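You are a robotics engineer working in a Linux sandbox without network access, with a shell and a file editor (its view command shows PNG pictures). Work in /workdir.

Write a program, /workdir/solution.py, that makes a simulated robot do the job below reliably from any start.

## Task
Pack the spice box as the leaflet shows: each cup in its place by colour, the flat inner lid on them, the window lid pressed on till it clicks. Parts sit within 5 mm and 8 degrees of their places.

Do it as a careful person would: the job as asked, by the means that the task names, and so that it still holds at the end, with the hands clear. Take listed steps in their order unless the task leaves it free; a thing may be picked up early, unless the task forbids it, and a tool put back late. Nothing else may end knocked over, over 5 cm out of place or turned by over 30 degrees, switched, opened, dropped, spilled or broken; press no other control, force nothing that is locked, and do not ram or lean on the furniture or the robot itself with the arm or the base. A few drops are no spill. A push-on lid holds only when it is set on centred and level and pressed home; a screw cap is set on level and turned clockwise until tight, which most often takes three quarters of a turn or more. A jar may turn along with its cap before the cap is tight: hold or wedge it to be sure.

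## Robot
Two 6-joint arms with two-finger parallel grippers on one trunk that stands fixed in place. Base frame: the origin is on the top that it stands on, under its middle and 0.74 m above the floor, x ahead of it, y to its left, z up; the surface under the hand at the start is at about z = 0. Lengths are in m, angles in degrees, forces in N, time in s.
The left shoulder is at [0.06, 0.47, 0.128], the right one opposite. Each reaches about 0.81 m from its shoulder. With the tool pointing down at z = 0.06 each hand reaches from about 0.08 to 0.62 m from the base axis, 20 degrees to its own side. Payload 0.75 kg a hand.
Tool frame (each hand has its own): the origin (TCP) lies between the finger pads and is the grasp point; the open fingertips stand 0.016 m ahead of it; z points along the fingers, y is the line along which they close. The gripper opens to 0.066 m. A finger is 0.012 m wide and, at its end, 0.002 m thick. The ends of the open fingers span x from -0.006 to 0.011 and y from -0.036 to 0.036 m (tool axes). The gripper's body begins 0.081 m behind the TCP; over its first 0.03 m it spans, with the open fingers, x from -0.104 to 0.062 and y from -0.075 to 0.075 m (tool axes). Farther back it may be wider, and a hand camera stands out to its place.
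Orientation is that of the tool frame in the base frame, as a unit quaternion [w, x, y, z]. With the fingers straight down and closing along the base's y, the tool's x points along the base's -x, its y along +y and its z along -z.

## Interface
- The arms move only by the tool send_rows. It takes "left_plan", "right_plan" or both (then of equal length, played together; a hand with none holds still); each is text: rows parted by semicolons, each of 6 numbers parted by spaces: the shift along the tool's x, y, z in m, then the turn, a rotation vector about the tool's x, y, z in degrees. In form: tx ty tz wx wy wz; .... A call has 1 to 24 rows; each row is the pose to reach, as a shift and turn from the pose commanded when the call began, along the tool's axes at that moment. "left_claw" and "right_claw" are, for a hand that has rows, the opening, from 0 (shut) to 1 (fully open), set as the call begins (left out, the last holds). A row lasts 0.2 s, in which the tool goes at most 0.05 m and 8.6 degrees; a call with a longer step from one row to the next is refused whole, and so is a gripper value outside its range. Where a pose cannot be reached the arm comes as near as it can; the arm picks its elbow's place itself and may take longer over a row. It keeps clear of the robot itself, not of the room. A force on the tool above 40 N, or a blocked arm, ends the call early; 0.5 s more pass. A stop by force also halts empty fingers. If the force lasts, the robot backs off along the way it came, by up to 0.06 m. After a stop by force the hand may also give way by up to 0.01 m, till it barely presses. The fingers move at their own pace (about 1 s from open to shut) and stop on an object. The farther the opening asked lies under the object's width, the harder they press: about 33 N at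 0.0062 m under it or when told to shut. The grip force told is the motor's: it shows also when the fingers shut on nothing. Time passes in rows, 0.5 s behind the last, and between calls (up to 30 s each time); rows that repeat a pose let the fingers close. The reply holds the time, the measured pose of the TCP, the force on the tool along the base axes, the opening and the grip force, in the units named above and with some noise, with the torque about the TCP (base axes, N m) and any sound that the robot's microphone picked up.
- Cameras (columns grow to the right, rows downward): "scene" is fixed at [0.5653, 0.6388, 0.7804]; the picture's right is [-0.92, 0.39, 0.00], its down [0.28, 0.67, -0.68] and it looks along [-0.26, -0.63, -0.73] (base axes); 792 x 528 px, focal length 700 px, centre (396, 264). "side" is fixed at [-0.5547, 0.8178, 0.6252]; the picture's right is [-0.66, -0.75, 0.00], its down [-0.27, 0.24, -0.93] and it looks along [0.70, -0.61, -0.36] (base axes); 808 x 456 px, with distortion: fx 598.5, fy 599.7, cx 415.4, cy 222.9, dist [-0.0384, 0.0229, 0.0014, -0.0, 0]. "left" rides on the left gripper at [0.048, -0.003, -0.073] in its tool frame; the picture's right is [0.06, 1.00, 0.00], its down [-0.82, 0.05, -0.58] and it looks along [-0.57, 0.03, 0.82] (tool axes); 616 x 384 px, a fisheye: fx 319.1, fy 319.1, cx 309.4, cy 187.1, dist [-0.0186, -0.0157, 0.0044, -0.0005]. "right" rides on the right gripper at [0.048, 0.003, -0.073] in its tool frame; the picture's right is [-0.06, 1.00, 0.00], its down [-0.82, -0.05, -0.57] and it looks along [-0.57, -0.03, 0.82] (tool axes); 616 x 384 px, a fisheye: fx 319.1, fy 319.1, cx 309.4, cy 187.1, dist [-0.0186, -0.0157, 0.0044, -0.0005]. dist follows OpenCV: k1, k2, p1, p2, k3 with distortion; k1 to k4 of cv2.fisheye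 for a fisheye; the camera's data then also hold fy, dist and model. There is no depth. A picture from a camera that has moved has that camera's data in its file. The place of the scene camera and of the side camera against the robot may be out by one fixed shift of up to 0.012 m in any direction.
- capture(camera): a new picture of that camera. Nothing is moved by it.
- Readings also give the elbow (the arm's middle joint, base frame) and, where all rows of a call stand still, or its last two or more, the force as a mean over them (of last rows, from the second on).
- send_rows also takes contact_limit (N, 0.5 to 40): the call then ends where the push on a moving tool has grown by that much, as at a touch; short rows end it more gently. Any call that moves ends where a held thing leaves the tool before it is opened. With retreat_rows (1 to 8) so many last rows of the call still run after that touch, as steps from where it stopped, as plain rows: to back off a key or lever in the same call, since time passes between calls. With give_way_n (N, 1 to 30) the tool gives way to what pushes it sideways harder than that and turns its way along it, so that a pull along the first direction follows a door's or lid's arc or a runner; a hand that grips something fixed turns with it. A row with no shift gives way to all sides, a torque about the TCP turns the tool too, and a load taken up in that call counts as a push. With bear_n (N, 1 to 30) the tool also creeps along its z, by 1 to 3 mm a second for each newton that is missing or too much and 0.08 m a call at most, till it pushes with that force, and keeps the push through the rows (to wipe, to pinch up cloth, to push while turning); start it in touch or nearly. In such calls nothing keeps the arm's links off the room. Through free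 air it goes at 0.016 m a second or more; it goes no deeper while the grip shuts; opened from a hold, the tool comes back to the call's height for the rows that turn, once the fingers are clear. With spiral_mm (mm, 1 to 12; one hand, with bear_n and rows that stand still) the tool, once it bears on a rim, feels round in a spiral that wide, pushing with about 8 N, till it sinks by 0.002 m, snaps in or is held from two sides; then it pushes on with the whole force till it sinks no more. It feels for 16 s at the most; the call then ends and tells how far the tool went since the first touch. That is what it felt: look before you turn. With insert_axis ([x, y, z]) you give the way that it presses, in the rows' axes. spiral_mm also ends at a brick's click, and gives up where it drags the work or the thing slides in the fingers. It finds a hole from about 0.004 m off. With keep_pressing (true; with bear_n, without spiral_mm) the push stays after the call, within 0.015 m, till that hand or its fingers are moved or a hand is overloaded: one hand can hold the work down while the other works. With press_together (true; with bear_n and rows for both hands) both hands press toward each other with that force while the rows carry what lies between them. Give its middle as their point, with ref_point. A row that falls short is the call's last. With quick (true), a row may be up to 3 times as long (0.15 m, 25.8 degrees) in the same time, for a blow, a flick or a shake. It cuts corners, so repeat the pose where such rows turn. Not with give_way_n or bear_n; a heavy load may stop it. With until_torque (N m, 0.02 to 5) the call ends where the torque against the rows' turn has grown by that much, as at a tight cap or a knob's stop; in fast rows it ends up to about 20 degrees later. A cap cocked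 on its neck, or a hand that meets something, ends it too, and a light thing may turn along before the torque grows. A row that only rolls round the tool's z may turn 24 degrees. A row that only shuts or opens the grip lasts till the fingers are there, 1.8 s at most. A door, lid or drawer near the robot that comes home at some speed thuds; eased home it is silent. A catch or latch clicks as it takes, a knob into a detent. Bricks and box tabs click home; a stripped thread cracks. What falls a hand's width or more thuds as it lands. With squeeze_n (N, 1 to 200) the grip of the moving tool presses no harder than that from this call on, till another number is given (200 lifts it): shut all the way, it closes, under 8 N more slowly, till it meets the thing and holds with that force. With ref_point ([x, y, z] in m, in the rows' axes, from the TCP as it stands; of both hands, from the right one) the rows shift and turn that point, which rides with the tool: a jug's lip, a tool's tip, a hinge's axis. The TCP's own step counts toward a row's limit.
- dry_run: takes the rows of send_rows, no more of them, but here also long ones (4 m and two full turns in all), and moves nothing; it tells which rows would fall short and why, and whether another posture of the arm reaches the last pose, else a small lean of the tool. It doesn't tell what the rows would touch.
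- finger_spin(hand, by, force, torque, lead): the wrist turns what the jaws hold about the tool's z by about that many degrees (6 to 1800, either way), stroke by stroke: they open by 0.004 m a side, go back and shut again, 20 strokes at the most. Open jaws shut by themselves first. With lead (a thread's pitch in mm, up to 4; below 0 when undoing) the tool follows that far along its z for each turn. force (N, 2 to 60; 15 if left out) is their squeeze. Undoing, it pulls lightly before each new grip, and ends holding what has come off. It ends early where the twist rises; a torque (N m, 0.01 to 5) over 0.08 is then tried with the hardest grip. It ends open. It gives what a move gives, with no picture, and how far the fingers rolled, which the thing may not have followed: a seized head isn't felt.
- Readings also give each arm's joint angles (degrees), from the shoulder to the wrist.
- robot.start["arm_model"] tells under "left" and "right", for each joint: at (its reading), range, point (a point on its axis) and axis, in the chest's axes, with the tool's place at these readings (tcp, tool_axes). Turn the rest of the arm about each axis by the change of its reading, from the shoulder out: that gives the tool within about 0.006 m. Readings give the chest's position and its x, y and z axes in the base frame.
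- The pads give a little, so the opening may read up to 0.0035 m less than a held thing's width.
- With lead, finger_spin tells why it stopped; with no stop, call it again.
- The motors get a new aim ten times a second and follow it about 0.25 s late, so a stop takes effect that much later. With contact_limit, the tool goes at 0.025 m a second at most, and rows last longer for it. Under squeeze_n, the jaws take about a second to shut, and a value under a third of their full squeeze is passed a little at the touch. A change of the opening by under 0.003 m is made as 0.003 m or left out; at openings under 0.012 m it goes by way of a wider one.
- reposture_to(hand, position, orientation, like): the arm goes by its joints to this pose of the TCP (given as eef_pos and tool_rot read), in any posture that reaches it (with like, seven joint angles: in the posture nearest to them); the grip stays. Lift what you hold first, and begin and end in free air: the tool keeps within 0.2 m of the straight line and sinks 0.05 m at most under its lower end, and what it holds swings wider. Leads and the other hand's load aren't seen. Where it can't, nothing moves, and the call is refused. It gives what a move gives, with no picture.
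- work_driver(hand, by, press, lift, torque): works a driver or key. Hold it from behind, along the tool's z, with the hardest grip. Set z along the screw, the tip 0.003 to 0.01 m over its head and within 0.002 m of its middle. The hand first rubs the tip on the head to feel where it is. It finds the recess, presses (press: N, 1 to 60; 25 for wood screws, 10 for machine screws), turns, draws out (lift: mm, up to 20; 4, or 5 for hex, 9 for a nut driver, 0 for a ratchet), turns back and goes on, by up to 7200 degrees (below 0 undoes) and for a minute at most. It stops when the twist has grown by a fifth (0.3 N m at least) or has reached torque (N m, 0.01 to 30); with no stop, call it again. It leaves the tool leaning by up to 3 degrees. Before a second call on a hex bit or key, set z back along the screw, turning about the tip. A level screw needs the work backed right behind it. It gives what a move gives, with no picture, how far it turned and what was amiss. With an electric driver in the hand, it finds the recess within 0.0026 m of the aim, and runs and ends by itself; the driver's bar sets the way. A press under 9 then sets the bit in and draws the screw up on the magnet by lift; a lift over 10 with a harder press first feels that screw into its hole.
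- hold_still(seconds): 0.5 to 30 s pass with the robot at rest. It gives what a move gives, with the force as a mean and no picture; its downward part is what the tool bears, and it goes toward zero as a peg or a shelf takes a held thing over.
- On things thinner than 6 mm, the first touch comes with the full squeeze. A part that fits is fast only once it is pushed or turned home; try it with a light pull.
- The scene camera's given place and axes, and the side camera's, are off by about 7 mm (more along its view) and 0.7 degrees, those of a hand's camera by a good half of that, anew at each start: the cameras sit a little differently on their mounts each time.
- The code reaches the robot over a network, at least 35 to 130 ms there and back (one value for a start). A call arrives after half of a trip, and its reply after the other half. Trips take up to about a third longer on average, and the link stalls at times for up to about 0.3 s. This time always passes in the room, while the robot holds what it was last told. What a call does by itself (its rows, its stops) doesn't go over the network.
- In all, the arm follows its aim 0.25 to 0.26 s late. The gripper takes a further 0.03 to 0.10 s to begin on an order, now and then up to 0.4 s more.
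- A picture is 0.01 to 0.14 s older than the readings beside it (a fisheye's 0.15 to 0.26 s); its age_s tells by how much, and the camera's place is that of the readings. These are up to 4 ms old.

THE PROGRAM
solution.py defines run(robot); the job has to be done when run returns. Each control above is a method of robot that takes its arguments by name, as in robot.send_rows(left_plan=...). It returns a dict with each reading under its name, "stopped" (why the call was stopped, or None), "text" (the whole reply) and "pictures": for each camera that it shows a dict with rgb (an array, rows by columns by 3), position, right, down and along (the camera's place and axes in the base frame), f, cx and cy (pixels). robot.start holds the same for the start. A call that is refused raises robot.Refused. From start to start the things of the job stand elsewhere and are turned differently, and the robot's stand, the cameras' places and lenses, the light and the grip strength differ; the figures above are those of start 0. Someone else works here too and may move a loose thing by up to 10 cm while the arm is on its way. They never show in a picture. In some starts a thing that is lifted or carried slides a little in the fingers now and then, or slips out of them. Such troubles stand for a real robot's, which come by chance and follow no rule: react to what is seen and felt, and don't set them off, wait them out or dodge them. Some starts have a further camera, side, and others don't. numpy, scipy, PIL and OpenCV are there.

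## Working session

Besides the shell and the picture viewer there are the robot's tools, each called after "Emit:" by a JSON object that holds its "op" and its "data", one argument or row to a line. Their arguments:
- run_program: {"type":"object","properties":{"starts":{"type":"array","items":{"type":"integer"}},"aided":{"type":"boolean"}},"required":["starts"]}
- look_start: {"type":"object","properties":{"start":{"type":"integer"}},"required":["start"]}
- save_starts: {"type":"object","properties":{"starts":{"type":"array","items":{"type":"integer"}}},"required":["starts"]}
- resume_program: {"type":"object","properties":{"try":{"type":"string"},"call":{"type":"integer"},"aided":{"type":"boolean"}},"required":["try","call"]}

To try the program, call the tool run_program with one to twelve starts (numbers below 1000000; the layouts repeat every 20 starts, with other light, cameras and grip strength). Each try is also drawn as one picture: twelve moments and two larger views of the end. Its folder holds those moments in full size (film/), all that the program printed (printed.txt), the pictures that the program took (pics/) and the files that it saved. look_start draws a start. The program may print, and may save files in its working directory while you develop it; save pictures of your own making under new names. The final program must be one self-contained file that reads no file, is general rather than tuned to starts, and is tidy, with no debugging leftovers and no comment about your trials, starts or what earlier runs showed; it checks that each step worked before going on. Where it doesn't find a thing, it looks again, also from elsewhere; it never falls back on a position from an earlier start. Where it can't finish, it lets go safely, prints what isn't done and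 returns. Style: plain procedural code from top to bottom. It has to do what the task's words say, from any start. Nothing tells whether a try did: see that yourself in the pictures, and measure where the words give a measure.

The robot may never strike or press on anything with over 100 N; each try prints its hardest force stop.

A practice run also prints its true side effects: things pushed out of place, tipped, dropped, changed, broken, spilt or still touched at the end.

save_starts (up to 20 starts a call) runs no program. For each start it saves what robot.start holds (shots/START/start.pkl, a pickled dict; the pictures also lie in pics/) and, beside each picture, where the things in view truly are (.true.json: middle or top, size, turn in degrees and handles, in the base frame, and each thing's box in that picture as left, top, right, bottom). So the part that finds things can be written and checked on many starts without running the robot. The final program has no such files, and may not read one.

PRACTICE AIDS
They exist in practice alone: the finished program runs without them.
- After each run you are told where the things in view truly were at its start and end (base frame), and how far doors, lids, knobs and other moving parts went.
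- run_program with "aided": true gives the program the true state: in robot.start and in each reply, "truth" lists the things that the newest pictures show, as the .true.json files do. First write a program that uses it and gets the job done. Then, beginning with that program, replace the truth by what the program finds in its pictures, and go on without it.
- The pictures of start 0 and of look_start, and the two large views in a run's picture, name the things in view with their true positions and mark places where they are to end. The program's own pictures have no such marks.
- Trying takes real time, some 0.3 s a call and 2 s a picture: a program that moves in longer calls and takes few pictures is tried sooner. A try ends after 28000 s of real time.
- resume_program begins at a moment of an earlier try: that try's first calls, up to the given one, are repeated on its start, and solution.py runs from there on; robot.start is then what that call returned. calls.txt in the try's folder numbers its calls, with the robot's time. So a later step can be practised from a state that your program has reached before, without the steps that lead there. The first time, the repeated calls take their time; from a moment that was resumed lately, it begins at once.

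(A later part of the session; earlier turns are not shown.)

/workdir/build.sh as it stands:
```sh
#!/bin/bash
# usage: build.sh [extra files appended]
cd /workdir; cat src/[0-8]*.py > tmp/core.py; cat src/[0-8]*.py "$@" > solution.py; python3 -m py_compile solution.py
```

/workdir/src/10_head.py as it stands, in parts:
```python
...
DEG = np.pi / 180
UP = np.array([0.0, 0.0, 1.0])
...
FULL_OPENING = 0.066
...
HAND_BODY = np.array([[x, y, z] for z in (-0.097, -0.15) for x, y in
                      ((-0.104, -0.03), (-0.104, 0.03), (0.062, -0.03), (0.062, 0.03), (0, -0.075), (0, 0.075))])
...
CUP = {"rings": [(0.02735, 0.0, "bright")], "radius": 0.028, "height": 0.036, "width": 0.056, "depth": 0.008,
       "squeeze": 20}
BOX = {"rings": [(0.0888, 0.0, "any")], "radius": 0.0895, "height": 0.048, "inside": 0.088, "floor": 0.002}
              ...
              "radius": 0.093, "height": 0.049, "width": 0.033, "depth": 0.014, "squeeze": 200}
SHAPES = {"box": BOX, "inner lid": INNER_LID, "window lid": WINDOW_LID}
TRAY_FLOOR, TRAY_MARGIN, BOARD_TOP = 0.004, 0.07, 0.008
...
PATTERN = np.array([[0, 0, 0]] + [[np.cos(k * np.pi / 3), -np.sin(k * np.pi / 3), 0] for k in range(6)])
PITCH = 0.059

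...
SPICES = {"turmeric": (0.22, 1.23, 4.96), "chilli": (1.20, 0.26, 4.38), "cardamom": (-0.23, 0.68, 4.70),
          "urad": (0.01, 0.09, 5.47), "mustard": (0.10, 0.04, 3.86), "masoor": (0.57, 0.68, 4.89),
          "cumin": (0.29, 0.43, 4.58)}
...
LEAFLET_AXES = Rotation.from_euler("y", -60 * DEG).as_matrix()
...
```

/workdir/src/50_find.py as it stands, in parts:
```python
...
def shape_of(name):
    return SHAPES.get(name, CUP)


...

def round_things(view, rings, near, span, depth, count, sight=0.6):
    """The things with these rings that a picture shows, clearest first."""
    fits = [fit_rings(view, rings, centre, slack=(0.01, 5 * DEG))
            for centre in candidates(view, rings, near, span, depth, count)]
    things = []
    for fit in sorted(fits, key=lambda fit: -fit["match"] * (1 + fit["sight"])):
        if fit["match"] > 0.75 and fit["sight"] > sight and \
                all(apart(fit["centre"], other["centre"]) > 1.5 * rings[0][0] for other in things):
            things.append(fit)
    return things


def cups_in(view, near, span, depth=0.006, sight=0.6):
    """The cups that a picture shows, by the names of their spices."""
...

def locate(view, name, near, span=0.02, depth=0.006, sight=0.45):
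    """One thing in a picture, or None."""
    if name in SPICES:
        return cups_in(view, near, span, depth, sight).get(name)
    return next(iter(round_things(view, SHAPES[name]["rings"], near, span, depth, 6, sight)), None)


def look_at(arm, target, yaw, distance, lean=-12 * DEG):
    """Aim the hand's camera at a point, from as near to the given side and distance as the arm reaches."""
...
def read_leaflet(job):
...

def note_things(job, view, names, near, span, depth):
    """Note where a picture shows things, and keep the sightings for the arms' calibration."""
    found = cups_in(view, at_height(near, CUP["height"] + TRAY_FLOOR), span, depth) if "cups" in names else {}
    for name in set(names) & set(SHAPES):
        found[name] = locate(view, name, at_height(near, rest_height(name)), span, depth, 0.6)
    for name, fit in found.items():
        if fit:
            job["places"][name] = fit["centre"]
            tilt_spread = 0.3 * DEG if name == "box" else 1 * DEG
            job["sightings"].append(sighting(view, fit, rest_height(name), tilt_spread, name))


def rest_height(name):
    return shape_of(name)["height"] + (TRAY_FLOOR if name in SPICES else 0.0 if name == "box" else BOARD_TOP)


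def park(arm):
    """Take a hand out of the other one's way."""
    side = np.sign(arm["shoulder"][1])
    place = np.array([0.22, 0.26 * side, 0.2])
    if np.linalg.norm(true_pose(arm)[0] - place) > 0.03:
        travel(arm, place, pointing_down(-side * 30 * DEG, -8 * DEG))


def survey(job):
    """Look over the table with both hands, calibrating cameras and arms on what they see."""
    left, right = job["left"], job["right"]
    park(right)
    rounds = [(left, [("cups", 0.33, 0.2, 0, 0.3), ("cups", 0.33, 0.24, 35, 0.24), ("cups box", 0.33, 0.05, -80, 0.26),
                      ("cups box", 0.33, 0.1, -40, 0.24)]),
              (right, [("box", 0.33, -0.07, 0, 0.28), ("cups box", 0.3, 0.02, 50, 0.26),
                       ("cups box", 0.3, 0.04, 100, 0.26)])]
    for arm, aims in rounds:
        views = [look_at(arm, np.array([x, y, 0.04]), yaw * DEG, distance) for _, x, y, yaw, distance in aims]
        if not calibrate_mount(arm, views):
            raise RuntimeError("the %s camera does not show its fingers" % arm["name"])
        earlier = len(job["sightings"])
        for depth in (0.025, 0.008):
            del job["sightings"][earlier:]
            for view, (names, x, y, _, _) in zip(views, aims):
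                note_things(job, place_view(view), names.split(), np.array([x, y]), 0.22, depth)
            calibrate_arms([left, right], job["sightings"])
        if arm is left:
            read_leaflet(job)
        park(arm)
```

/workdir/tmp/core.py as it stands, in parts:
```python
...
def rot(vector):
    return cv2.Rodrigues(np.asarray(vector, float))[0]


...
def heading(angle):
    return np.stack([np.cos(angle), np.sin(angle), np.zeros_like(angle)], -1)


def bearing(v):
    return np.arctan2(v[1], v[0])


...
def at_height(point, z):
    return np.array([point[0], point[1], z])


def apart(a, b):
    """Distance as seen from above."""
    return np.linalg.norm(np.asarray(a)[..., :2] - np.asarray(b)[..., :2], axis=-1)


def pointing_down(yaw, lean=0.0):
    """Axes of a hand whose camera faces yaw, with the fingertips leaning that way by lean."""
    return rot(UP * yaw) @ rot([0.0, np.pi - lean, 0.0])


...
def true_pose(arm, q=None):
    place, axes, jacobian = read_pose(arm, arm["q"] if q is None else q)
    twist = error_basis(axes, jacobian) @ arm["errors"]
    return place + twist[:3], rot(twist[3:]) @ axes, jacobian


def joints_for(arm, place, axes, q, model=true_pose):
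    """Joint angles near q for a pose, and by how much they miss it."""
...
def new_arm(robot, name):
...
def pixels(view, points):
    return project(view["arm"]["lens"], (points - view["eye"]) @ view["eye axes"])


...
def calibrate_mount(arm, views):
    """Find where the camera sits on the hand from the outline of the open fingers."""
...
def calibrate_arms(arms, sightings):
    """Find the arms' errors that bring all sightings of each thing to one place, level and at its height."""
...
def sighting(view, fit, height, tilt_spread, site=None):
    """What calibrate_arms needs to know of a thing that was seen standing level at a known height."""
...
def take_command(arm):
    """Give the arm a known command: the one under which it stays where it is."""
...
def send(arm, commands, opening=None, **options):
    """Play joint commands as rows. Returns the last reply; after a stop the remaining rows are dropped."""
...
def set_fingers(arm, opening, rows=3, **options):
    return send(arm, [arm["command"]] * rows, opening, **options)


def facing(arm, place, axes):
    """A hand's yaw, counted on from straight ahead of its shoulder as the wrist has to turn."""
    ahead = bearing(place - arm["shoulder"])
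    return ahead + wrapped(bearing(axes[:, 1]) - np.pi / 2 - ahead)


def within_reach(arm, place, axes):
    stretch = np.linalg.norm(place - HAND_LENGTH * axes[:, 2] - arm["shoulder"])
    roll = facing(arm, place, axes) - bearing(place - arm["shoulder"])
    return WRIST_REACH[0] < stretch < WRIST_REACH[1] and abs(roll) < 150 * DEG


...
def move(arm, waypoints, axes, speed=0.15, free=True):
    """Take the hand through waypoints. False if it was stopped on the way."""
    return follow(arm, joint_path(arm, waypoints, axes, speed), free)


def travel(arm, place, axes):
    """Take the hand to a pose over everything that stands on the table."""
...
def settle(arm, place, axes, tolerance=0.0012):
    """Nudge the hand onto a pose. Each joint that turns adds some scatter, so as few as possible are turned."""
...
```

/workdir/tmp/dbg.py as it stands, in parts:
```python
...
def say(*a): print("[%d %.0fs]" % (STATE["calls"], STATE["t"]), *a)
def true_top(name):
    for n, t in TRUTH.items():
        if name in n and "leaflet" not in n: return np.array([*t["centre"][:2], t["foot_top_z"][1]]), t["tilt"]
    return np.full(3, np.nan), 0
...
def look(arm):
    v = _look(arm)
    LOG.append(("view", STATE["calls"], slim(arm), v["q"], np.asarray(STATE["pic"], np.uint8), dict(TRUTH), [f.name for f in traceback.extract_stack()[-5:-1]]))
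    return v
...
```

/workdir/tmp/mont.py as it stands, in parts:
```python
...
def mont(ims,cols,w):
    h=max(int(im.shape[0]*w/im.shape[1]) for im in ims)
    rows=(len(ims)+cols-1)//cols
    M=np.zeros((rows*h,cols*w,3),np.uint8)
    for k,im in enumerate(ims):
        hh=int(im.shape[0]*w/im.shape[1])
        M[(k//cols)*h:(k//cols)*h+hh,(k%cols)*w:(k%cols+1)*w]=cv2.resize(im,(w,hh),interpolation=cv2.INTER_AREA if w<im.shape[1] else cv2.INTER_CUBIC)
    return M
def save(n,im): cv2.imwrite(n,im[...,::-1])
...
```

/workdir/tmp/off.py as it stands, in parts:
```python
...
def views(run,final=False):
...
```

```bash
cd /workdir; python3 - <<'E'
s=open('src/10_head.py').read()
a=s.index('BOX = {'); b=s.index('SHAPES = ')
s=s[:a]+'''BOX = {"rings": [(0.088, 0.0, "any")], "radius": 0.0895, "height": 0.048, "inside": 0.087, "floor": 0.002}
INNER_LID = {"rings": [(0.0812, -0.0121, "rise"), (0.0857, -0.0122, "fall"), (0.0107, 0.0, "fall")],
             "radius": 0.0855, "height": 0.0165, "width": 0.0214, "depth": 0.008, "squeeze": 200}
WINDOW_LID = {"rings": [(0.0677, -0.0213, "rise"), (0.076, -0.0217, "fall"), (0.0913, -0.0348, "fall"),
                        (0.016, -0.0011, "rise")],
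              "radius": 0.093, "height": 0.049, "width": 0.032, "depth": 0.014, "squeeze": 200}
'''+s[b:]
s=s.replace('PITCH = 0.059','PITCH = 0.0585')
open('src/10_head.py','w').write(s)
s=open('src/50_find.py').read()
s=s.replace('if fit["match"] > 0.75 and','if fit["match"] > 0.65 and')
a=s.index('def note_things')
s=s[:a]+'''def rest_height(name):
    return shape_of(name)["height"] + (TRAY_FLOOR if name in SPICES else 0.0 if name == "box" else BOARD_TOP)


def calibrate_on(job, views):
    """Calibrate a camera and the arms on pictures of the cups and the box, and note where these stand."""
    arm = views[0]["arm"]
    if not calibrate_mount(arm, views):
        raise RuntimeError("the %s camera does not show its fingers" % arm["name"])
    for depth in (0.025, 0.008):
        sightings = list(job["sightings"])
        for view in map(place_view, views):
            ahead = view["eye"] - view["eye axes"][:, 2] * view["eye"][2] / view["eye axes"][2, 2]
            found = cups_in(view, at_height(ahead, CUP["height"] + TRAY_FLOOR), 0.22, depth)
            found["box"] = locate(view, "box", at_height(ahead, BOX["height"]), 0.22, depth, 0.6)
            for name, fit in found.items():
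                if fit:
                    job["places"][name] = fit["centre"]
                    sightings.append(sighting(view, fit, rest_height(name), (1 if name in SPICES else 0.3) * DEG, name))
        calibrate_arms([job["left"], job["right"]], sightings)
    job["sightings"] = sightings


def park(arm):
    """Take a hand out of the other one's way."""
    side = np.sign(arm["shoulder"][1])
    place = np.array([0.22, 0.26 * side, 0.2])
    if np.linalg.norm(true_pose(arm)[0] - place) > 0.03:
        travel(arm, place, pointing_down(-side * 30 * DEG, -8 * DEG))


def use(job, hand):
    """Clear the middle of the table for one hand."""
    park(job["right" if hand == "left" else "left"])
    return job[hand]


def find(job, name, near=None):
    """Look for a thing where it was last seen, then all round that place."""
    near = job["places"][name] if near is None else near
    for k, offset in enumerate(np.vstack([PATTERN[0], PATTERN * 0.11])):
        target = at_height(near + offset, rest_height(name))
        target[0] = np.clip(target[0], 0.15, 0.45)
        arm = use(job, "left" if target[1] > 0.06 else "right")
        view = look_at(arm, target, bearing(target - arm["shoulder"]) * (k % 2), 0.26)
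        fit = locate(view, name, at_height(target, near[2]), 0.17, 0.01 if k == 0 else 0.05)
        if fit:
            job["places"][name] = fit["centre"]
            return fit
    raise RuntimeError("the %s was not found" % name)


def survey(job):
    """Look over the table with both hands."""
    left = use(job, "left")
    calibrate_on(job, [look_at(left, np.array([0.33, y, 0.04]), yaw * DEG, distance) for y, yaw, distance in
                       ((0.24, 35, 0.24), (0.05, -80, 0.26), (0.1, -40, 0.24), (0.2, 0, 0.3))])
    read_leaflet(job)
    for name in ["box", *SPICES]:
        if name not in job["places"]:
            find(job, name, np.array([0.33, 0.2 if name in SPICES else -0.05, rest_height(name)]))
    right = use(job, "right")
    calibrate_on(job, [look_at(right, job["places"]["box"] + 0.05 * heading(yaw * DEG), yaw * DEG, 0.27)
                       for yaw in (0.0, 100.0, 55.0)])
'''
open('src/50_find.py','w').write(s)
E
cat > src/60_hold.py <<'E'


# ---------------------------------------------------------------- taking, carrying, setting down

def other_cups(job, name):
    return np.array([job["places"][other] for other in SPICES if other != name])


def room_about(job, name, points):
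    """How far points are from the other cups and from the wall of the box, as seen from above."""
    cups = apart(points[..., None, :], other_cups(job, name)).min(-1) - CUP["radius"]
    out = apart(points, job["places"]["box"])
    return np.minimum(cups, np.maximum(BOX["inside"] - out, out - BOX["radius"]))


def finger_room(job, name, place, axes):
    """How far each finger can stand off a cup before it meets something."""
    half_width, thickness = FINGER_END + FINGER_TAPER * CUP["depth"]
    backs = np.array([[x * half_width, y * (CUP["radius"] + thickness), 0] for x in (-1, 0, 1) for y in (-1, 1)])
    return room_about(job, name, place + backs @ axes.T).min()


def pose_cost(job, arm, name, place, yaw, lean):
    """How awkward it is to hold a thing at a place with the hand turned so; infinite if it can't be done."""
    axes = pointing_down(yaw, lean)
    body = place - shape_of(name)["depth"] * UP + HAND_BODY @ axes.T
    if not (within_reach(arm, place + 0.05 * UP, axes) and within_reach(arm, place, axes)):
        return np.inf
    room = min(((body - job["leaflet"]) @ LEAFLET_AXES[:, 2]).min(), apart(body, [0, 0]).min() - 0.03)
    cost = 0.3 * (facing(arm, place, axes) - 0.3 * bearing(place - arm["shoulder"])) ** 2 + abs(lean) / (10 * DEG)
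    cost += (max(0.04 - room, 0) / 0.005) ** 2
    if name in SPICES:
        cost += (max(0.007 - finger_room(job, name, place, axes), 0) / 0.002) ** 2
    return cost


def plan_grip(job, arm, name, goal):
    """The hand's axes for taking a thing and for setting it down at a goal, or None if the arm can't do both."""
    yaws = np.arange(-180, 180, 3) * DEG
    best, plan = np.inf, None
    for lean in np.array([0, 4, -4, 8, -8, 12, -12, 16, 20, 25]) * DEG:
        if abs(lean) / (5 * DEG) > best:
            break
        costs = np.array([[pose_cost(job, arm, name, place, yaw, lean) for yaw in yaws]
                          for place in (job["places"][name], goal)])
        if costs.min(1).sum() < best:
            best, plan = costs.min(1).sum(), [pointing_down(yaw, lean) for yaw in yaws[costs.argmin(1)]]
    return plan


def check_held(job, arm):
    """Measure how the held thing sits in the fingers. Returns the picture with that thing blanked, or None if lost."""
    held, view = arm["held"], look(arm)
    shape, axes = shape_of(held["name"]), view["hand axes"]
    job["places"][held["name"]] = view["hand"] + axes @ held["offset"]
    fit = locate(view, held["name"], job["places"][held["name"]], 0.008, 0.008, 0.3)
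    if not fit or abs(arm["opening"] - shape["width"]) > 0.007:
        return None
    held["offset"], held["axis"] = (fit["centre"] - view["hand"]) @ axes, fit["axis"] @ axes
    job["places"][held["name"]] = fit["centre"]
    if shape is CUP:
        rim = fit["centre"] + heading(np.arange(40) * np.pi / 20) * (CUP["radius"] + 0.002)
        outline = pixels(view, np.vstack([rim, rim - fit["axis"] * CUP["height"]]))
        cv2.fillConvexPoly(view["clear"], cv2.convexHull(outline.astype(np.int32)), 0)
    return view


def holding_at(arm, place, axes):
    """The hand's pose, near the given axes, that has the held thing level at a place."""
    axes = rot(np.cross(axes @ arm["held"]["axis"], UP)) @ axes
    return place - axes @ arm["held"]["offset"], axes


def bring(arm, place, axes, speed=0.05, free=True):
    hand, axes = holding_at(arm, place, axes)
    return move(arm, [hand], axes, speed, free)


def rise(arm, by, speed=0.05):
    place, axes, _ = true_pose(arm)
    return move(arm, [place + by * UP], axes, speed, False)


def let_go(job, arm):
    """Open the fingers as far as there is room, and draw them up and away."""
    name, arm["held"] = arm["held"]["name"], None
    shape = shape_of(name)
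    room = finger_room(job, name, job["places"][name], true_pose(arm)[1]) if shape is CUP else 0.01
    set_fingers(arm, shape["width"] + 2 * np.clip(room - 0.001, 0.0015, 0.01))
    rise(arm, shape["depth"] + 0.012, 0.03)
    set_fingers(arm, FULL_OPENING, 1)


def take(job, arm, name, axes):
    """Close in on a thing, looking again at each step, and grip it. False if it isn't in the fingers after that."""
    shape, planned = shape_of(name), job["places"][name]
    travel(arm, planned + 0.05 * UP, axes)
    for height in (0.02, 0.005, -shape["depth"], -shape["depth"]):
        fit = locate(look(arm), name, job["places"][name])
        if not fit or apart(fit["centre"], planned) > 0.015:
            rise(arm, 0.03)
            return False
        job["places"][name] = fit["centre"]
        if true_pose(arm)[0][2] > fit["centre"][2] + height + 0.004:
            move(arm, [fit["centre"] + height * UP], axes, 0.05)
        if height < 0.01:
            settle(arm, fit["centre"] + height * UP, axes, 0.0015 if height > 0 else 0.001)
    set_fingers(arm, 0.0, 6, squeeze_n=shape["squeeze"])
    hand, axes, _ = true_pose(arm)
    arm["held"] = {"name": name, "offset": (fit["centre"] - hand) @ axes, "axis": UP @ axes}
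    if rise(arm, 0.012) and check_held(job, arm):
        return True
    let_go(job, arm)
    return False


def carry(job, arm, goal, axes):
    """Carry the held thing at the height of a goal to that goal, round the cups rather than over them."""
    name = arm["held"]["name"]
    start = at_height(job["places"][name], goal[2])
    if not rise(arm, max(goal[2] - job["places"][name][2], 0.002), 0.08):
        return False
    end, axes = holding_at(arm, goal, axes)
    ways = []
    for via in (start + goal) / 2 + np.mgrid[-5:6, -5:6, 0:1].reshape(3, -1).T * 0.025:
        if within_reach(arm, via + end - goal, pointing_down(0.0)) and 0.11 < via[0] < max(start[0], goal[0], 0.38):
            way = np.vstack([np.linspace(start, via, 20), np.linspace(via, goal, 20)])
            over = np.maximum(CUP["radius"] + 0.004 - room_about(job, name, way[1:]), 0)
            ways.append((np.sum(apart(way[1:], way[:-1]) * (1 + np.minimum(over / 0.002, 5))), len(ways), via))
    via = min(ways)[2] if ways and name in SPICES else (start + goal) / 2
    return move(arm, [via + end - goal, end], axes, 0.15)
E
cat > src/70_task.py <<'E'


# ---------------------------------------------------------------- the job

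def hand_over_spot(job, name):
    """The roomiest spot on the bare table that both hands reach."""
    spots = np.mgrid[18:52, -18:19, 0:1].reshape(3, -1).T * 0.005 + UP * CUP["height"]
    spots = np.array([spot for spot in spots if all(within_reach(job[hand], spot + 0.06 * UP, pointing_down(0.0))
                                                    for hand in ("left", "right"))])
    room = np.min([apart(spots, job["places"]["box"]) - BOX["radius"], room_about(job, name, spots),
                   apart(spots[:, None], job["tray"]).min(1) - TRAY_MARGIN, apart(spots, [0, 0]) - 0.06], 0)
    return spots[np.argmax(np.minimum(room, 0.08) + 0.1 * spots[:, 0] - 0.02 * np.abs(spots[:, 1]))]


def hand_over(job, name):
    """Set a cup down with the left hand where the right one can take it."""
    arm, spot = use(job, "left"), hand_over_spot(job, name)
    plan = plan_grip(job, arm, name, spot)
    if not plan:
        raise RuntimeError("the %s cup is out of reach" % name)
    if not take(job, arm, name, plan[0]):
        return False
    done = (carry(job, arm, spot + CARRY_HEIGHT * UP, plan[1]) and check_held(job, arm)
            and bring(arm, spot + 0.008 * UP, plan[1], 0.08) and bring(arm, spot - 0.003 * UP, plan[1], 0.02, False))
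    job["places"][name] = spot if done else at_height(true_pose(arm)[0], rest_height(name))
    let_go(job, arm)
    return done


def place_in_box(job, name):
    return at_height(job["places"]["box"] + PITCH * PATTERN[job["order"].index(name)], BOX["floor"] + CUP["height"])


def note_box(job, view):
    """Note where a picture shows the box and the cups in it. False if it doesn't show the box."""
    places = job["places"]
    fit = locate(view, "box", places["box"], 0.015, 0.004, 0.25)
    if not fit:
        return False
    shift = fit["centre"] - places["box"]
    places["box"] = fit["centre"]
    for name in job["packed"]:
        cup = locate(view, name, places[name] + shift, 0.008, 0.003)
        places[name] = cup["centre"] if cup else places[name] + shift
    return True


def way_in(job, name):
    """The point near a cup's place where it has the most room to go down."""
    spots = place_in_box(job, name) + np.mgrid[-24:25, -24:25, 0:1].reshape(3, -1).T * 0.0005
    room = np.minimum(room_about(job, name, spots), CUP["radius"] + 0.007)
    return spots[np.argmax(room - 0.1 * apart(spots, place_in_box(job, name)))]


def lower_into_box(job, arm, axes):
    """Lower the held cup between its neighbours, looking at each step, and stand it in its place."""
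    name = arm["held"]["name"]
    if not carry(job, arm, way_in(job, name) + CARRY_HEIGHT * UP, axes):
        return False
    for height, aim in ((0.051, way_in), (0.041, way_in), (0.02, way_in), (0.005, place_in_box)):
        view = check_held(job, arm)
        if not view:
            return False
        note_box(job, view)
        goal = aim(job, name) + UP * (height + job["places"]["box"][2] - BOX["height"])
        if not (bring(arm, goal, axes, 0.04) and settle(arm, *holding_at(arm, goal, axes))):
            return False
    job["places"][name] = place_in_box(job, name)
    return rise(arm, -0.008, 0.02)


def pack_cup(job, name):
    for _ in range(8):
        plan = plan_grip(job, job["right"], name, place_in_box(job, name))
        if not plan or plan[0][2, 2] > -np.cos(13 * DEG) and job["places"][name][1] > 0.06:
            if not hand_over(job, name):
                find(job, name)
            continue
        arm = use(job, "right")
        if take(job, arm, name, plan[0]):
            lower_into_box(job, arm, plan[1])
            let_go(job, arm)
        fit = find(job, name)
        job["packed"].append(name)
        note_box(job, look_at(arm, job["places"]["box"] + [0.03, 0, 0], 0.0, 0.22))
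        say("PACKED", [(n, ((job["places"][n] - place_in_box(job, n)) * 1e3).round(1), ((true_top(n)[0] - true_top("box")[0] - PITCH * PATTERN[job["order"].index(n)]) * 1e3).round(0)) for n in job["packed"]], true_top("box"))
        if apart(job["places"][name], place_in_box(job, name)) < 0.005:
            return
        job["packed"].pop()
    raise RuntimeError("the %s cup could not be put in its place" % name)


def put_lid(job, name, near, top):
    arm = use(job, "right")
    find(job, name, at_height(near, rest_height(name)))
    plan = plan_grip(job, arm, name, at_height(job["places"]["box"], top))
    for _ in range(3):
        if take(job, arm, name, plan[0]):
            break
        find(job, name)
    carry(job, arm, job["places"]["box"] + UP * (shape_of(name)["height"] + 0.03), plan[1])
    for height in (0.012, 0.004):
        note_box(job, check_held(job, arm))
        goal = job["places"]["box"] + UP * (shape_of(name)["height"] + height)
        bring(arm, goal, plan[1], 0.04)
        settle(arm, *holding_at(arm, goal, plan[1]), 0.0007)
    for k in range(6 if name == "inner lid" else 14):
        note_box(job, check_held(job, arm))
        r = send(arm, [joints_for(arm, true_pose(arm, arm["command"])[0] - 0.004 * UP, true_pose(arm, arm["command"])[1], arm["command"])[0]] * 2)
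        say("down", true_pose(arm)[0], true_pose(arm, arm["command"])[0], r["right_ft_force"], true_top(name), true_top("box"))
    let_go(job, arm)
    take_command(arm)
    rise(arm, 0.05)
    find(job, name)


def run(robot):
    job = {"left": new_arm(robot, "left"), "right": new_arm(robot, "right"), "places": {}, "sightings": [],
           "packed": []}
    take_command(job["left"])
    take_command(job["right"])
    survey(job)
    job["tray"] = other_cups(job, None)
    for k in (1, 2, 6, 3, 5, 4, 0):
        say("=====", job["order"][k])
        pack_cup(job, job["order"][k])
    put_lid(job, "inner lid", [0.43, -0.48], 0.055)
    put_lid(job, "window lid", [0.33, -0.3], 0.085)
    park(job["right"])
E
cat >> src/10_head.py <<'E'
FINGER_END, FINGER_TAPER = np.array([0.005, 0.002]), np.array([0.36, 0.44])
CARRY_HEIGHT = 0.06
E
./build.sh tmp/dbg.py
```

```text
(no output)
```

Emit:
{"op": "run_program", "data": {
  "starts": [0],
  "aided": true
}}

```text
start 0: the program crashed; ended at 321 s after 208 calls; force stops 0; side effects: none; picture: runs/008_start0/film.png
truly, at the start (base frame, m): spice box middle [0.348, -0.064, 0.024], turned -91.0 degrees; turmeric cup middle [0.27, 0.101, 0.022], turned 89.0 degrees; chilli powder cup middle [0.35, 0.242, 0.022], turned 89.0 degrees; cardamom cup middle [0.423, 0.098, 0.022], turned 89.0 degrees; urad dal cup middle [0.272, 0.196, 0.022], turned 89.0 degrees; mustard seed cup middle [0.427, 0.288, 0.022], turned 89.0 degrees; masoor dal cup middle [0.348, 0.146, 0.022], turned 89.0 degrees; cumin cup middle [0.27, 0.309, 0.022], turned -167.0 degrees; flat inner lid middle [0.498, -0.465, 0.016], turned 94.0 degrees; window lid middle [0.364, -0.314, 0.033], turned 94.0 degrees; spice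 cup tray middle [0.347, 0.194, 0.006], turned -91.0 degrees; lid board middle [0.427, -0.386, 0.004], turned -86.0 degrees; spice box leaflet middle [0.615, 0.075, 0.133], turned -92.0 degrees; blue napkin middle [0.342, 0.469, 0.014], its own corners [[0.364, 0.5, 0.001], [0.417, 0.448, 0.002], [0.39, 0.417, 0.009], [0.25, 0.551, 0.001]], 33% lying open
truly, at the end (base frame, m): spice box middle [0.348, -0.064, 0.024], turned -91.0 degrees; turmeric cup middle [0.27, 0.101, 0.022], turned 89.0 degrees; chilli powder cup middle [0.405, -0.065, 0.021], turned 70.0 degrees; cardamom cup middle [0.364, -0.118, 0.021], turned 161.0 degrees; urad dal cup middle [0.272, 0.196, 0.022], turned 89.0 degrees; mustard seed cup middle [0.427, 0.288, 0.022], turned 89.0 degrees; masoor dal cup middle [0.348, 0.146, 0.022], turned 89.0 degrees; cumin cup middle [0.27, 0.309, 0.022], turned -167.0 degrees; flat inner lid middle [0.498, -0.465, 0.016], turned 94.0 degrees; window lid middle [0.364, -0.314, 0.033], turned 94.0 degrees; spice cup tray middle [0.347, 0.194, 0.006], turned -91.0 degrees; blue napkin middle [0.342, 0.469, 0.014], its own corners [[0.364, 0.5, 0.001], [0.417, 0.448, 0.002], [0.39, 0.417, 0.009], [0.25, 0.551, 0.001]], 33% lying open; spice box leaflet middle [0.615, 0.075, 0.133], turned -92.0 degrees; lid board middle [0.427, -0.386, 0.004], turned -86.0 degrees
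8,  0.039]), 0)
[192 298s]   see r cardamom [ 0.3618 -0.1227  0.0392] d [-1.1 -0.6 -1. ] m1.00 s1.00 tilt [-1.1  0.3] err [-2.2 -4.7  0.2] 0
[194 300s]   see r box [ 0.347  -0.0687  0.0482] d [-0.   0.   0.1] m1.00 s0.81 tilt [0.4 0. ] err [-1.  -4.7  0.2] 0
[194 300s]   see r chilli [ 0.4037 -0.0702  0.0394] d [-0.2  0.1  0.3] m1.00 s1.00 tilt [-1.3  0.5] err [-1.3 -5.2  0.4] 0
[194 300s]   see r cardamom [ 0.3617 -0.1224  0.0396] d [-0.1  0.3  0.3] m0.98 s0.72 tilt [-1.7 -0.7] err [-2.3 -4.4  0.6] 0
[194 300s] PACKED [('chilli', array([-1.8, -1.5,  1.4]), array([-1., -1., -9.])), ('cardamom', array([-14.6,  -3.1,   1.6]), array([-13.,  -3.,  -9.]))] (array([ 0.348, -0.064,  0.048]), 0)
[196 305s]   see r cardamom [ 0.3624 -0.1223  0.0392] d [ 0.7  0.1 -0.4] m0.85 s1.00 tilt [ 0.3 -1.2] err [-1.6 -4.3  0.2] 0
[198 307s]   see r cardamom [ 0.3627 -0.1222  0.0394] d [0.3 0.1 0.2] m0.75 s1.00 tilt [ 1.3 -3.2] err [-1.3 -4.2  0.4] 0
[200 309s]   see r cardamom [ 0.3628 -0.1223  0.039 ] d [ 0.2 -0.1 -0.4] m0.77 s1.00 tilt [ 1.9 -3.1] err [-1.2 -4.3 -0. ] 0
[202 310s]   MISS r cardamom [ 0.3628 -0.1223  0.039 ] (array([ 0.364, -0.118,  0.039]), 0)
[206 319s]   see r cardamom [ 0.3616 -0.1227  0.039 ] d [-1.2 -0.4  0. ] m1.00 s1.00 tilt [-1.   0.6] err [-2.4 -4.7  0. ] 0
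[208 321s]   see r box [ 0.3469 -0.0688  0.048 ] d [-0.  -0.1 -0.2] m1.00 s0.80 tilt [0.2 0.1] err [-1.1 -4.8 -0. ] 0
[208 321s]   see r chilli [ 0.4037 -0.0703  0.0393] d [ 0.1 -0.   0.1] m1.00 s1.00 tilt [-1.2  0.8] err [-1.3 -5.3  0.3] 0
[208 321s]   see r cardamom [ 0.3619 -0.1227  0.0388] d [0.3 0.1 0. ] m1.00 s0.72 tilt [-2.  -0.1] err [-2.1 -4.7 -0.2] 0
[208 321s] PACKED [('chilli', array([-1.8, -1.5,  1.3]), array([-1., -1., -9.])), ('cardamom', array([-14.3,  -3.3,   0.8]), array([-13.,  -3.,  -9.]))] (array([ 0.348, -0.064,  0.048]), 0)
[208 321s] cpu 35 pictures 77
Traceback (most recent call last):
  File "solution.py", line 977, in run
    try: _run(Spy(robot))
         ~~~~^^^^^^^^^^^^
  File "solution.py", line 924, in run
    pack_cup(job, job["order"][k])
    ~~~~~~~~^^^^^^^^^^^^^^^^^^^^^^
  File "solution.py", line 888, in pack_cup
    raise RuntimeError("the %s cup could not be put in its place" % name)
RuntimeError: the cardamom cup could not be put in its place
```

```bash
cd /workdir
sed -n 10,75p runs/008_start0/printed.txt | sed 's/  */ /g' | cut -c1-130
```

```text
[23 49s] see r box [ 0.3509 -0.0591 0.0467] d [-65.9 15.1 -1.3] m1.00 s0.89 tilt [-0.9 -0.3] err [ 2.9 4.9 -1.3] 0
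[23 49s] see r box [ 0.3512 -0.0565 0.0472] d [ 13.9 -55.1 -0.8] m1.00 s0.89 tilt [-1.7 -1.1] err [ 3.2 7.5 -0.8] 0
[23 49s] see r box [ 0.3522 -0.0576 0.0481] d [-41.3 -47.8 0.1] m0.99 s0.84 tilt [-1.4 -1. ] err [4.2 6.4 0.1] 0
[23 49s] see r box [ 0.347 -0.0685 0.0474] d [-65. 14.4 -0.6] m1.00 s0.90 tilt [0.2 0.2] err [-1. -4.5 -0.6] 0
[23 49s] see r box [ 0.347 -0.0685 0.0475] d [ 15.7 -54. -0.5] m1.00 s0.89 tilt [-0.2 -0.1] err [-1. -4.5 -0.5] 0
[23 49s] see r box [ 0.3474 -0.0686 0.0485] d [-39.1 -47.4 0.5] m0.99 s0.84 tilt [-0.1 -0.3] err [-0.6 -4.6 0.5] 0
[23 49s] ===== chilli
[26 58s] see l chilli [0.3528 0.2376 0.0409] d [-6.9 -7.1 -7.3] m1.00 s1.00 tilt [0.1 0.2] err [ 2.8 -4.4 0.9] 0
[28 60s] see l chilli [0.3524 0.238 0.041 ] d [-0.5 0.4 0.1] m1.00 s1.00 tilt [0.7 0.2] err [ 2.4 -4. 1. ] 0
[30 62s] see l chilli [0.353 0.2378 0.041 ] d [ 0.6 -0.2 0. ] m1.00 s1.00 tilt [0.6 0.2] err [ 3. -4.2 1. ] 0
[32 63s] see l chilli [0.3529 0.2376 0.041 ] d [-0. -0.1 -0. ] m0.97 s1.00 tilt [0.6 0.3] err [ 2.9 -4.4 1. ] 0
[35 67s] see l chilli [0.3528 0.239 0.0511] d [ 0.4 1. -0.1] m0.98 s0.75 tilt [0.3 0. ] err [ 2.8 -5. 1.1] 0
[38 73s] see l chilli [ 0.181 -0.0244 0.0927] d [ 0.1 -0.1 -0.4] m1.00 s0.75 tilt [-0.2 -0.1] err [-1. -2.4 0.7] 1
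[47 89s] see r chilli [ 0.1789 -0.0274 0.0359] d [-1.1 -2.4 -0.1] m1.00 s1.00 tilt [0.1 0.3] err [-1.1 -3.4 -0.1] 0
[49 91s] see r chilli [ 0.1789 -0.027 0.0362] d [0.1 0.4 0.4] m1.00 s1.00 tilt [0.2 0.4] err [-1.1 -3. 0.2] 0
[51 92s] see r chilli [ 0.179 -0.0272 0.036 ] d [ 0. -0.1 -0.3] m1.00 s1.00 tilt [0.2 0.3] err [-1. -3.2 -0. ] 0
[55 96s] see r chilli [ 0.1792 -0.027 0.036 ] d [0.2 0.1 0. ] m1.00 s1.00 tilt [-0. 0.4] err [-0.8 -3. -0. ] 0
[58 100s] see r chilli [ 0.1787 -0.0291 0.0441] d [ 0.3 -0.7 0.1] m1.00 s0.75 tilt [-0. 0.9] err [-0.3 -3.1 -0.9] 1
[61 105s] see r chilli [ 0.4004 -0.0694 0.0958] d [ 0.1 0. -0.3] m1.00 s0.77 tilt [-0.1 0.2] err [-0.6 -4.4 -0.2] 0
[61 105s] see r box [ 0.346 -0.068 0.0482] d [-1.4 0.6 -0.2] m1.00 s0.27 tilt [-0.9 0.5] err [-2. -4. 0.2] 0
[63 107s] see r chilli [ 0.3973 -0.067 0.0878] d [ 0. 0. -0.1] m1.00 s0.77 tilt [-0. -0.2] err [-0.7 -5. -1.2] 0
[63 107s] see r box [ 0.3456 -0.068 0.0479] d [-0.5 -0. -0.3] m0.97 s0.26 tilt [-1.2 0.3] err [-2.4 -4. -0.1] 0
[65 108s] see r chilli [ 0.3964 -0.0676 0.0792] d [ 0. -0. -0.] m1.00 s0.77 tilt [0.2 0. ] err [-0.6 -4.6 -0.8] 0
[65 108s] see r box [ 0.3467 -0.0684 0.0481] d [ 1.1 -0.4 0.2] m1.00 s0.25 tilt [-0. 0.1] err [-1.3 -4.4 0.1] 0
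[67 111s] see r chilli [ 0.3986 -0.0683 0.0578] d [-0. 0. 0.1] m1.00 s0.77 tilt [0.2 0.5] err [-1.4 -4.3 -0.2] 0
[67 111s] see r box [ 0.3447 -0.0695 0.0482] d [-2. -1.1 0.2] m1.00 s0.30 tilt [-1.4 -0.7] err [-3.3 -5.5 0.2] 0
[75 123s] see r chilli [ 0.4034 -0.0709 0.0396] d [ 0.2 -1.4 1.6] m1.00 s1.00 tilt [-1.6 0.8] err [-1.6 -5.9 0.6] 0
[77 125s] see r box [ 0.3463 -0.0686 0.0476] d [ 1.7 0.9 -0.6] m0.98 s0.81 tilt [0.5 0.2] err [-1.7 -4.6 -0.4] 0
[77 125s] see r chilli [ 0.403 -0.0703 0.0387] d [-2.1 -0.3 -0.2] m1.00 s1.00 tilt [-1.1 0.3] err [-2. -5.3 -0.3] 0
[77 125s] PACKED [('chilli', array([-1.8, -1.7, 0.7]), array([-1., -1., -9.]))] (array([ 0.348, -0.064, 0.048]), 0)
[77 125s] ===== cardamom
[80 131s] see l cardamom [0.4234 0.0928 0.0404] d [-1. -0.3 -0.8] m1.00 s1.00 tilt [ 0.7 -0. ] err [ 0.4 -5.2 0.4] 0
[82 133s] see l cardamom [0.4238 0.0929 0.0408] d [0.4 0.1 0.4] m1.00 s1.00 tilt [1.1 0.4] err [ 0.8 -5.1 0.8] 0
[84 134s] see l cardamom [0.4236 0.0929 0.0409] d [-0.2 0.1 0.1] m1.00 s1.00 tilt [1.3 0.4] err [ 0.6 -5.1 0.9] 0
[86 136s] see l cardamom [0.4233 0.0931 0.0407] d [-0.3 0.1 -0.2] m0.97 s1.00 tilt [1.6 0.6] err [ 0.3 -4.9 0.7] 0
[89 139s] see l cardamom [0.4228 0.0945 0.0463] d [0.4 0.6 0.4] m0.96 s0.77 tilt [2.1 0. ] err [ 0.8 -5.5 0.3] 1
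[92 145s] see l cardamom [ 0.1811 -0.0254 0.0958] d [ 0.3 -0.3 -1. ] m1.00 s0.78 tilt [-1.3 -0.5] err [-1.9 -2.4 -0.2] 2
[101 160s] see r cardamom [ 0.1808 -0.0271 0.0362] d [ 0.8 -2.1 0.2] m1.00 s1.00 tilt [0.1 0.6] err [-1.2 -4.1 0.2] 0
[103 162s] see r cardamom [ 0.1808 -0.0272 0.0356] d [ 0. -0.1 -0.6] m1.00 s1.00 tilt [0.5 0.8] err [-1.2 -4.2 -0.4] 0
[106 164s] see r cardamom [ 0.1809 -0.0268 0.0365] d [0.1 0.3 0.9] m1.00 s1.00 tilt [0.6 0.7] err [-1.1 -3.8 0.5] 0
[108 166s] see r cardamom [ 0.181 -0.0267 0.0363] d [ 0.1 0.2 -0.3] m0.90 s1.00 tilt [0.5 0.6] err [-1. -3.7 0.3] 0
[111 169s] see r cardamom [ 0.1803 -0.0293 0.0451] d [-0.1 -0.4 0.1] m0.96 s0.80 tilt [0.9 1.1] err [-0.7 -3.3 0.1] 1
[114 176s] see r cardamom [ 0.3638 -0.1173 0.0947] d [0.2 0.1 0.2] m0.75 s0.80 tilt [-1.2 -1.7] err [-1.2 -5.3 -0.3] 1
[114 176s] see r box [ 0.3469 -0.0684 0.0481] d [0.6 0.2 0.5] m0.85 s0.69 tilt [-0. 0.] err [-1.1 -4.4 0.1] 0
[114 176s] MISS r chilli [ 0.4036 -0.0701 0.0392] (array([ 0.405, -0.065, 0.039]), 0)
[116 178s] MISS r cardamom [ 0.3643 -0.1192 0.0891] (array([ 0.365, -0.115, 0.09 ]), 2)
[122 189s] MISS r cardamom [ 0.3643 -0.1192 0.0891] (array([ 0.364, -0.118, 0.039]), 0)
[124 192s] see r cardamom [ 0.362 -0.1227 0.0386] d [ -2.3 -3.5 -50.6] m1.00 s1.00 tilt [-1.6 -0.8] err [-2. -4.7 -0.4] 0
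[126 196s] see r box [ 0.3468 -0.0688 0.0479] d [-0.1 -0.4 -0.2] m1.00 s0.80 tilt [0.3 0.1] err [-1.2 -4.8 -0.1] 0
[126 196s] see r chilli [ 0.4035 -0.0703 0.0393] d [-0. 0.2 0.3] m1.00 s1.00 tilt [-1.1 0.8] err [-1.5 -5.3 0.3] 0
[126 196s] see r cardamom [ 0.3618 -0.1228 0.0386] d [-0.1 0.3 0.1] m0.95 s0.72 tilt [-2.2 -0.2] err [-2.2 -4.8 -0.4] 0
[126 196s] PACKED [('chilli', array([-1.8, -1.5, 1.3]), array([-1., -1., -9.])), ('cardamom', array([-14.2, -3.3, 0.6]), array([-1
[128 202s] see r cardamom [ 0.3626 -0.1223 0.0394] d [0.8 0.5 0.8] m0.80 s1.00 tilt [-0.9 -3.8] err [-1.4 -4.3 0.4] 0
[130 204s] see r cardamom [ 0.3625 -0.1221 0.0392] d [-0.1 0.1 -0.1] m0.77 s1.00 tilt [-0. -3.4] err [-1.5 -4.1 0.2] 0
[132 206s] see r cardamom [ 0.3628 -0.1221 0.0397] d [ 0.3 -0. 0.5] m0.77 s1.00 tilt [ 2.7 -2.4] err [-1.2 -4.1 0.7] 0
[134 207s] MISS r cardamom [ 0.3628 -0.1221 0.0397] (array([ 0.364, -0.118, 0.039]), 0)
[138 216s] see r cardamom [ 0.3615 -0.1225 0.0394] d [-1.3 -0.4 -0.3] m1.00 s1.00 tilt [-0.9 0.4] err [-2.5 -4.5 0.4] 0
[140 217s] see r box [ 0.3468 -0.0691 0.0481] d [-0.1 -0.3 0.2] m0.98 s0.81 tilt [0.2 0.1] err [-1.2 -5.1 0.1] 0
[140 217s] see r chilli [ 0.4035 -0.0706 0.0395] d [ 0.1 0. -0. ] m1.00 s1.00 tilt [-1. 0.4] err [-1.5 -5.6 0.5] 0
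[140 217s] see r cardamom [ 0.3616 -0.1228 0.0397] d [0.1 0. 0.1] m0.95 s0.73 tilt [-1.5 -0.5] err [-2.4 -4.8 0.7] 0
[140 217s] PACKED [('chilli', array([-1.8, -1.5, 1.5]), array([-1., -1., -9.])), ('cardamom', array([-14.4, -3. , 1.7]), array([-1
[142 223s] see r cardamom [ 0.3624 -0.1223 0.0391] d [ 0.9 0.5 -0.6] m0.85 s1.00 tilt [ 0.1 -0.8] err [-1.6 -4.3 0.1] 0
[144 225s] see r cardamom [ 0.3627 -0.1224 0.0393] d [ 0.2 -0.1 0.2] m0.73 s1.00 tilt [ 0.4 -0.3] err [-1.3 -4.4 0.3] 0
[146 227s] see r cardamom [ 0.363 -0.1223 0.04 ] d [0.3 0.1 0.7] m0.75 s1.00 tilt [ 2.9 -1.7] err [-1. -4.3 1. ] 0
[148 228s] MISS r cardamom [ 0.363 -0.1223 0.04 ] (array([ 0.364, -0.118, 0.039]), 0)
[152 237s] see r cardamom [ 0.3619 -0.1225 0.0392] d [-1.2 -0.3 -0.7] m0.97 s1.00 tilt [-0.9 0.8] err [-2.1 -4.5 0.2] 0
```

```bash
cd /workdir/tmp; cat > show.py <<'E'
from off import *
V={v['call']:v for v in views(sys.argv[1])}; ims=[]
for c in map(int,sys.argv[3:]):
    c=min(V,key=lambda k:abs(k-c)); im=V[c]['raw'].copy(); cv2.putText(im,str(c),(5,20),0,.6,(255,255,0),2); ims.append(im)
n=int(sys.argv[2]); save('l.png',mont(ims,n,min(1500//n,750)))
E
python3 -c "
from off import *
print([(v['call'],v['stack'][-1][:6]) for v in views('008_start0')][8:50])"
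```

```text
[(23, 'look_a'), (26, 'take'), (28, 'take'), (30, 'take'), (32, 'take'), (35, 'check_'), (38, 'check_'), (47, 'take'), (49, 'take'), (51, 'take'), (55, 'take'), (58, 'check_'), (61, 'check_'), (63, 'check_'), (65, 'check_'), (67, 'check_'), (75, 'look_a'), (77, 'look_a'), (80, 'take'), (82, 'take'), (84, 'take'), (86, 'take'), (89, 'check_'), (92, 'check_'), (101, 'take'), (103, 'take'), (106, 'take'), (108, 'take'), (111, 'check_'), (114, 'check_'), (116, 'check_'), (122, 'look_a'), (124, 'look_a'), (126, 'look_a'), (128, 'take'), (130, 'take'), (132, 'take'), (134, 'take'), (138, 'look_a'), (140, 'look_a'), (142, 'take'), (144, 'take')]
```

```bash
cd /workdir/tmp; python3 show.py 008_start0 2 32 67 116 134 126 114
```

```text
(no output)
```

View /workdir/tmp/l.png

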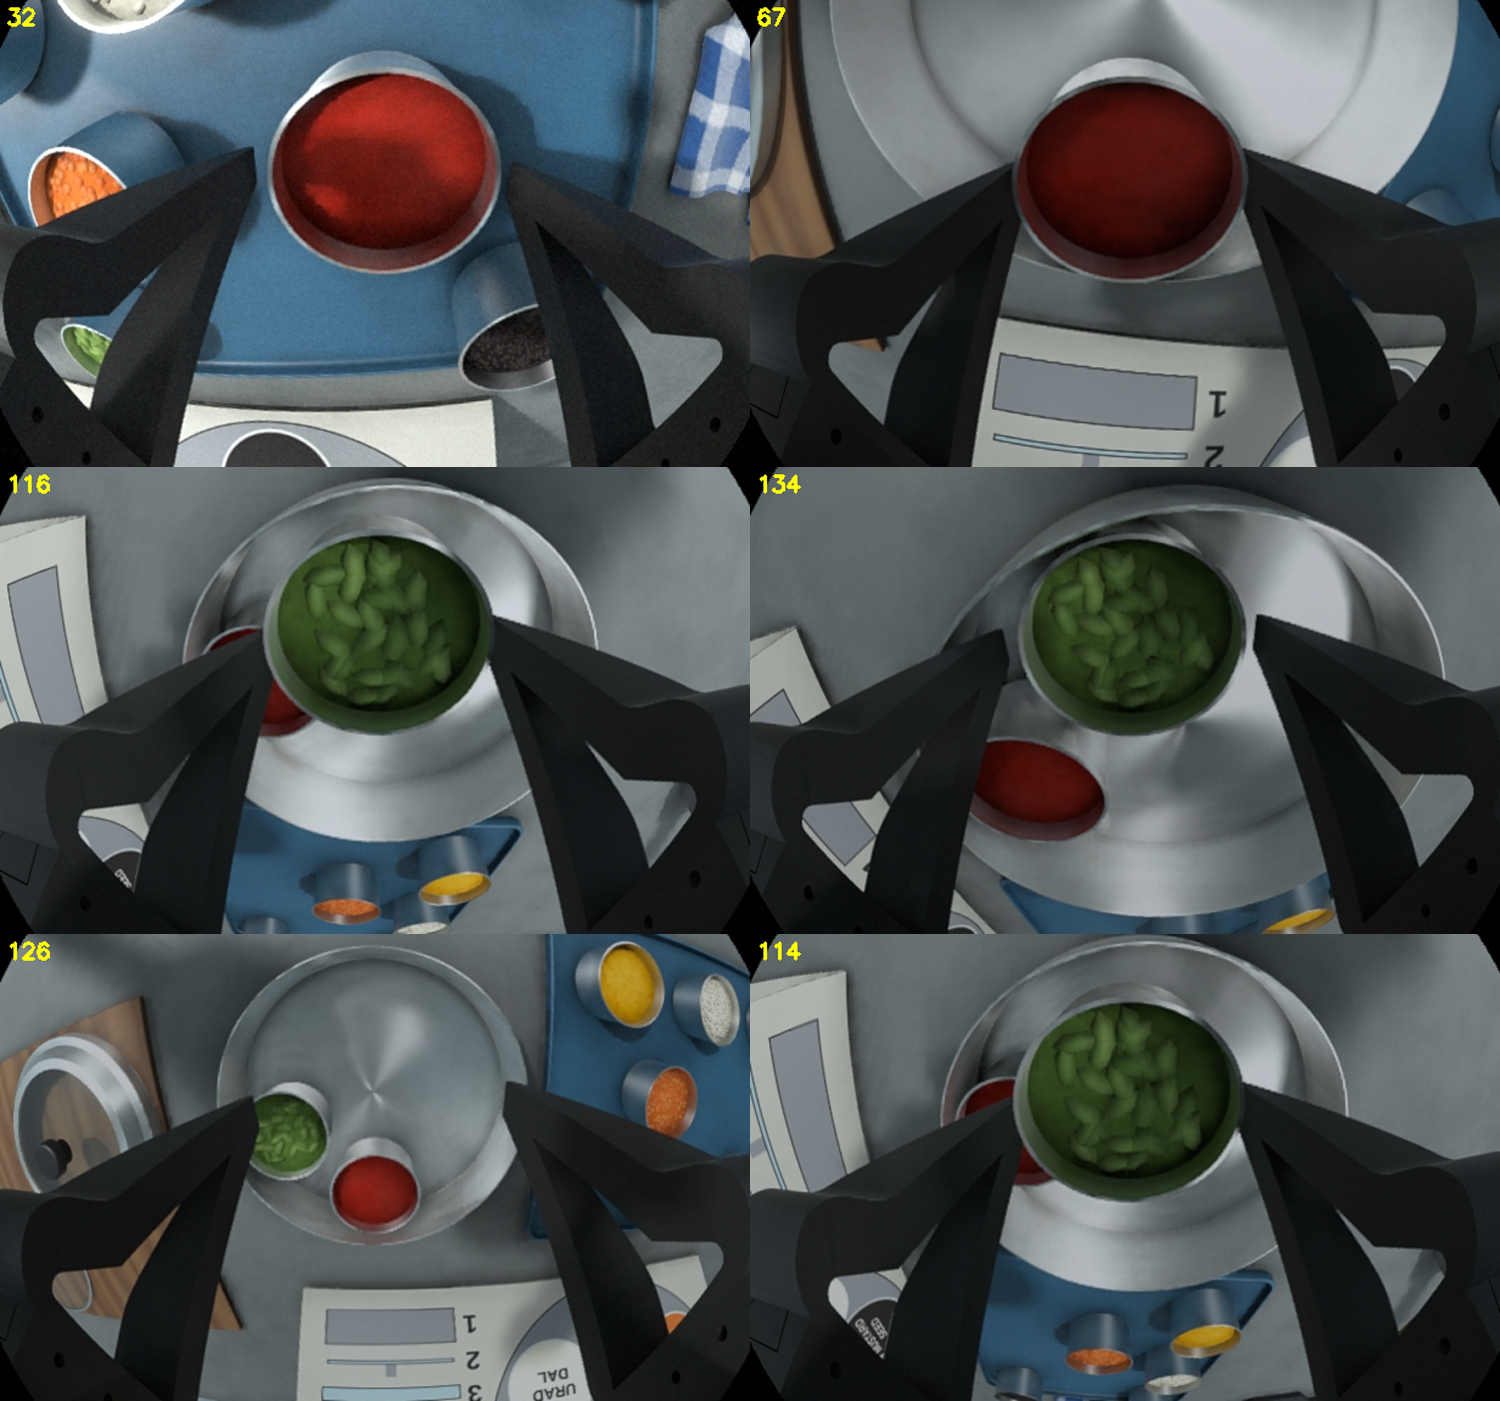

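```bash
cd /workdir; python3 - <<'E'
s=open('src/50_find.py').read()
s=s.replace('''def round_things(view, rings, near, span, depth, count, sight=0.6):''','''def round_things(view, rings, near, span, depth, count, sight, tilt=5 * DEG):''')
s=s.replace('slack=(0.01, 5 * DEG))','slack=(0.01, tilt))')
s=s.replace('def locate(view, name, near, span=0.02, depth=0.006, sight=0.45):','def locate(view, name, near, span=0.02, depth=0.006, sight=0.45, tilt=5 * DEG):')
s=s.replace('near, span, depth, 6, sight))','near, span, depth, 6, sight, tilt))')
open('src/50_find.py','w').write(s)
s=open('src/70_task.py').read()
s=s.replace('0.015, 0.004, 0.25)','0.015, 0.004, 0.25, 0.1 * DEG)')
open('src/70_task.py','w').write(s)
s=open('src/10_head.py').read()
s=s.replace('"floor": 0.002','"floor": 0.003')
open('src/10_head.py','w').write(s)
E
cat > tmp/cheat.py <<'E'
_locate2 = locate; ERR = {}
def locate(view, name, near, *a, **k):
    f = _locate2(view, name, near, *a, **k); h = view["arm"]["name"]
    if f and f["match"] > .9 and f["sight"] > .7: ERR[h] = f["centre"] - true_top(name)[0]
    if not f and name != "box" and h in ERR and np.linalg.norm(true_top(name)[0] + ERR[h] - near) < .008:
        return {"centre": near, "axis": UP, "match": 1, "sight": 1}
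    return f
E
./build.sh tmp/dbg.py tmp/cheat.py
```

```text
(no output)
```

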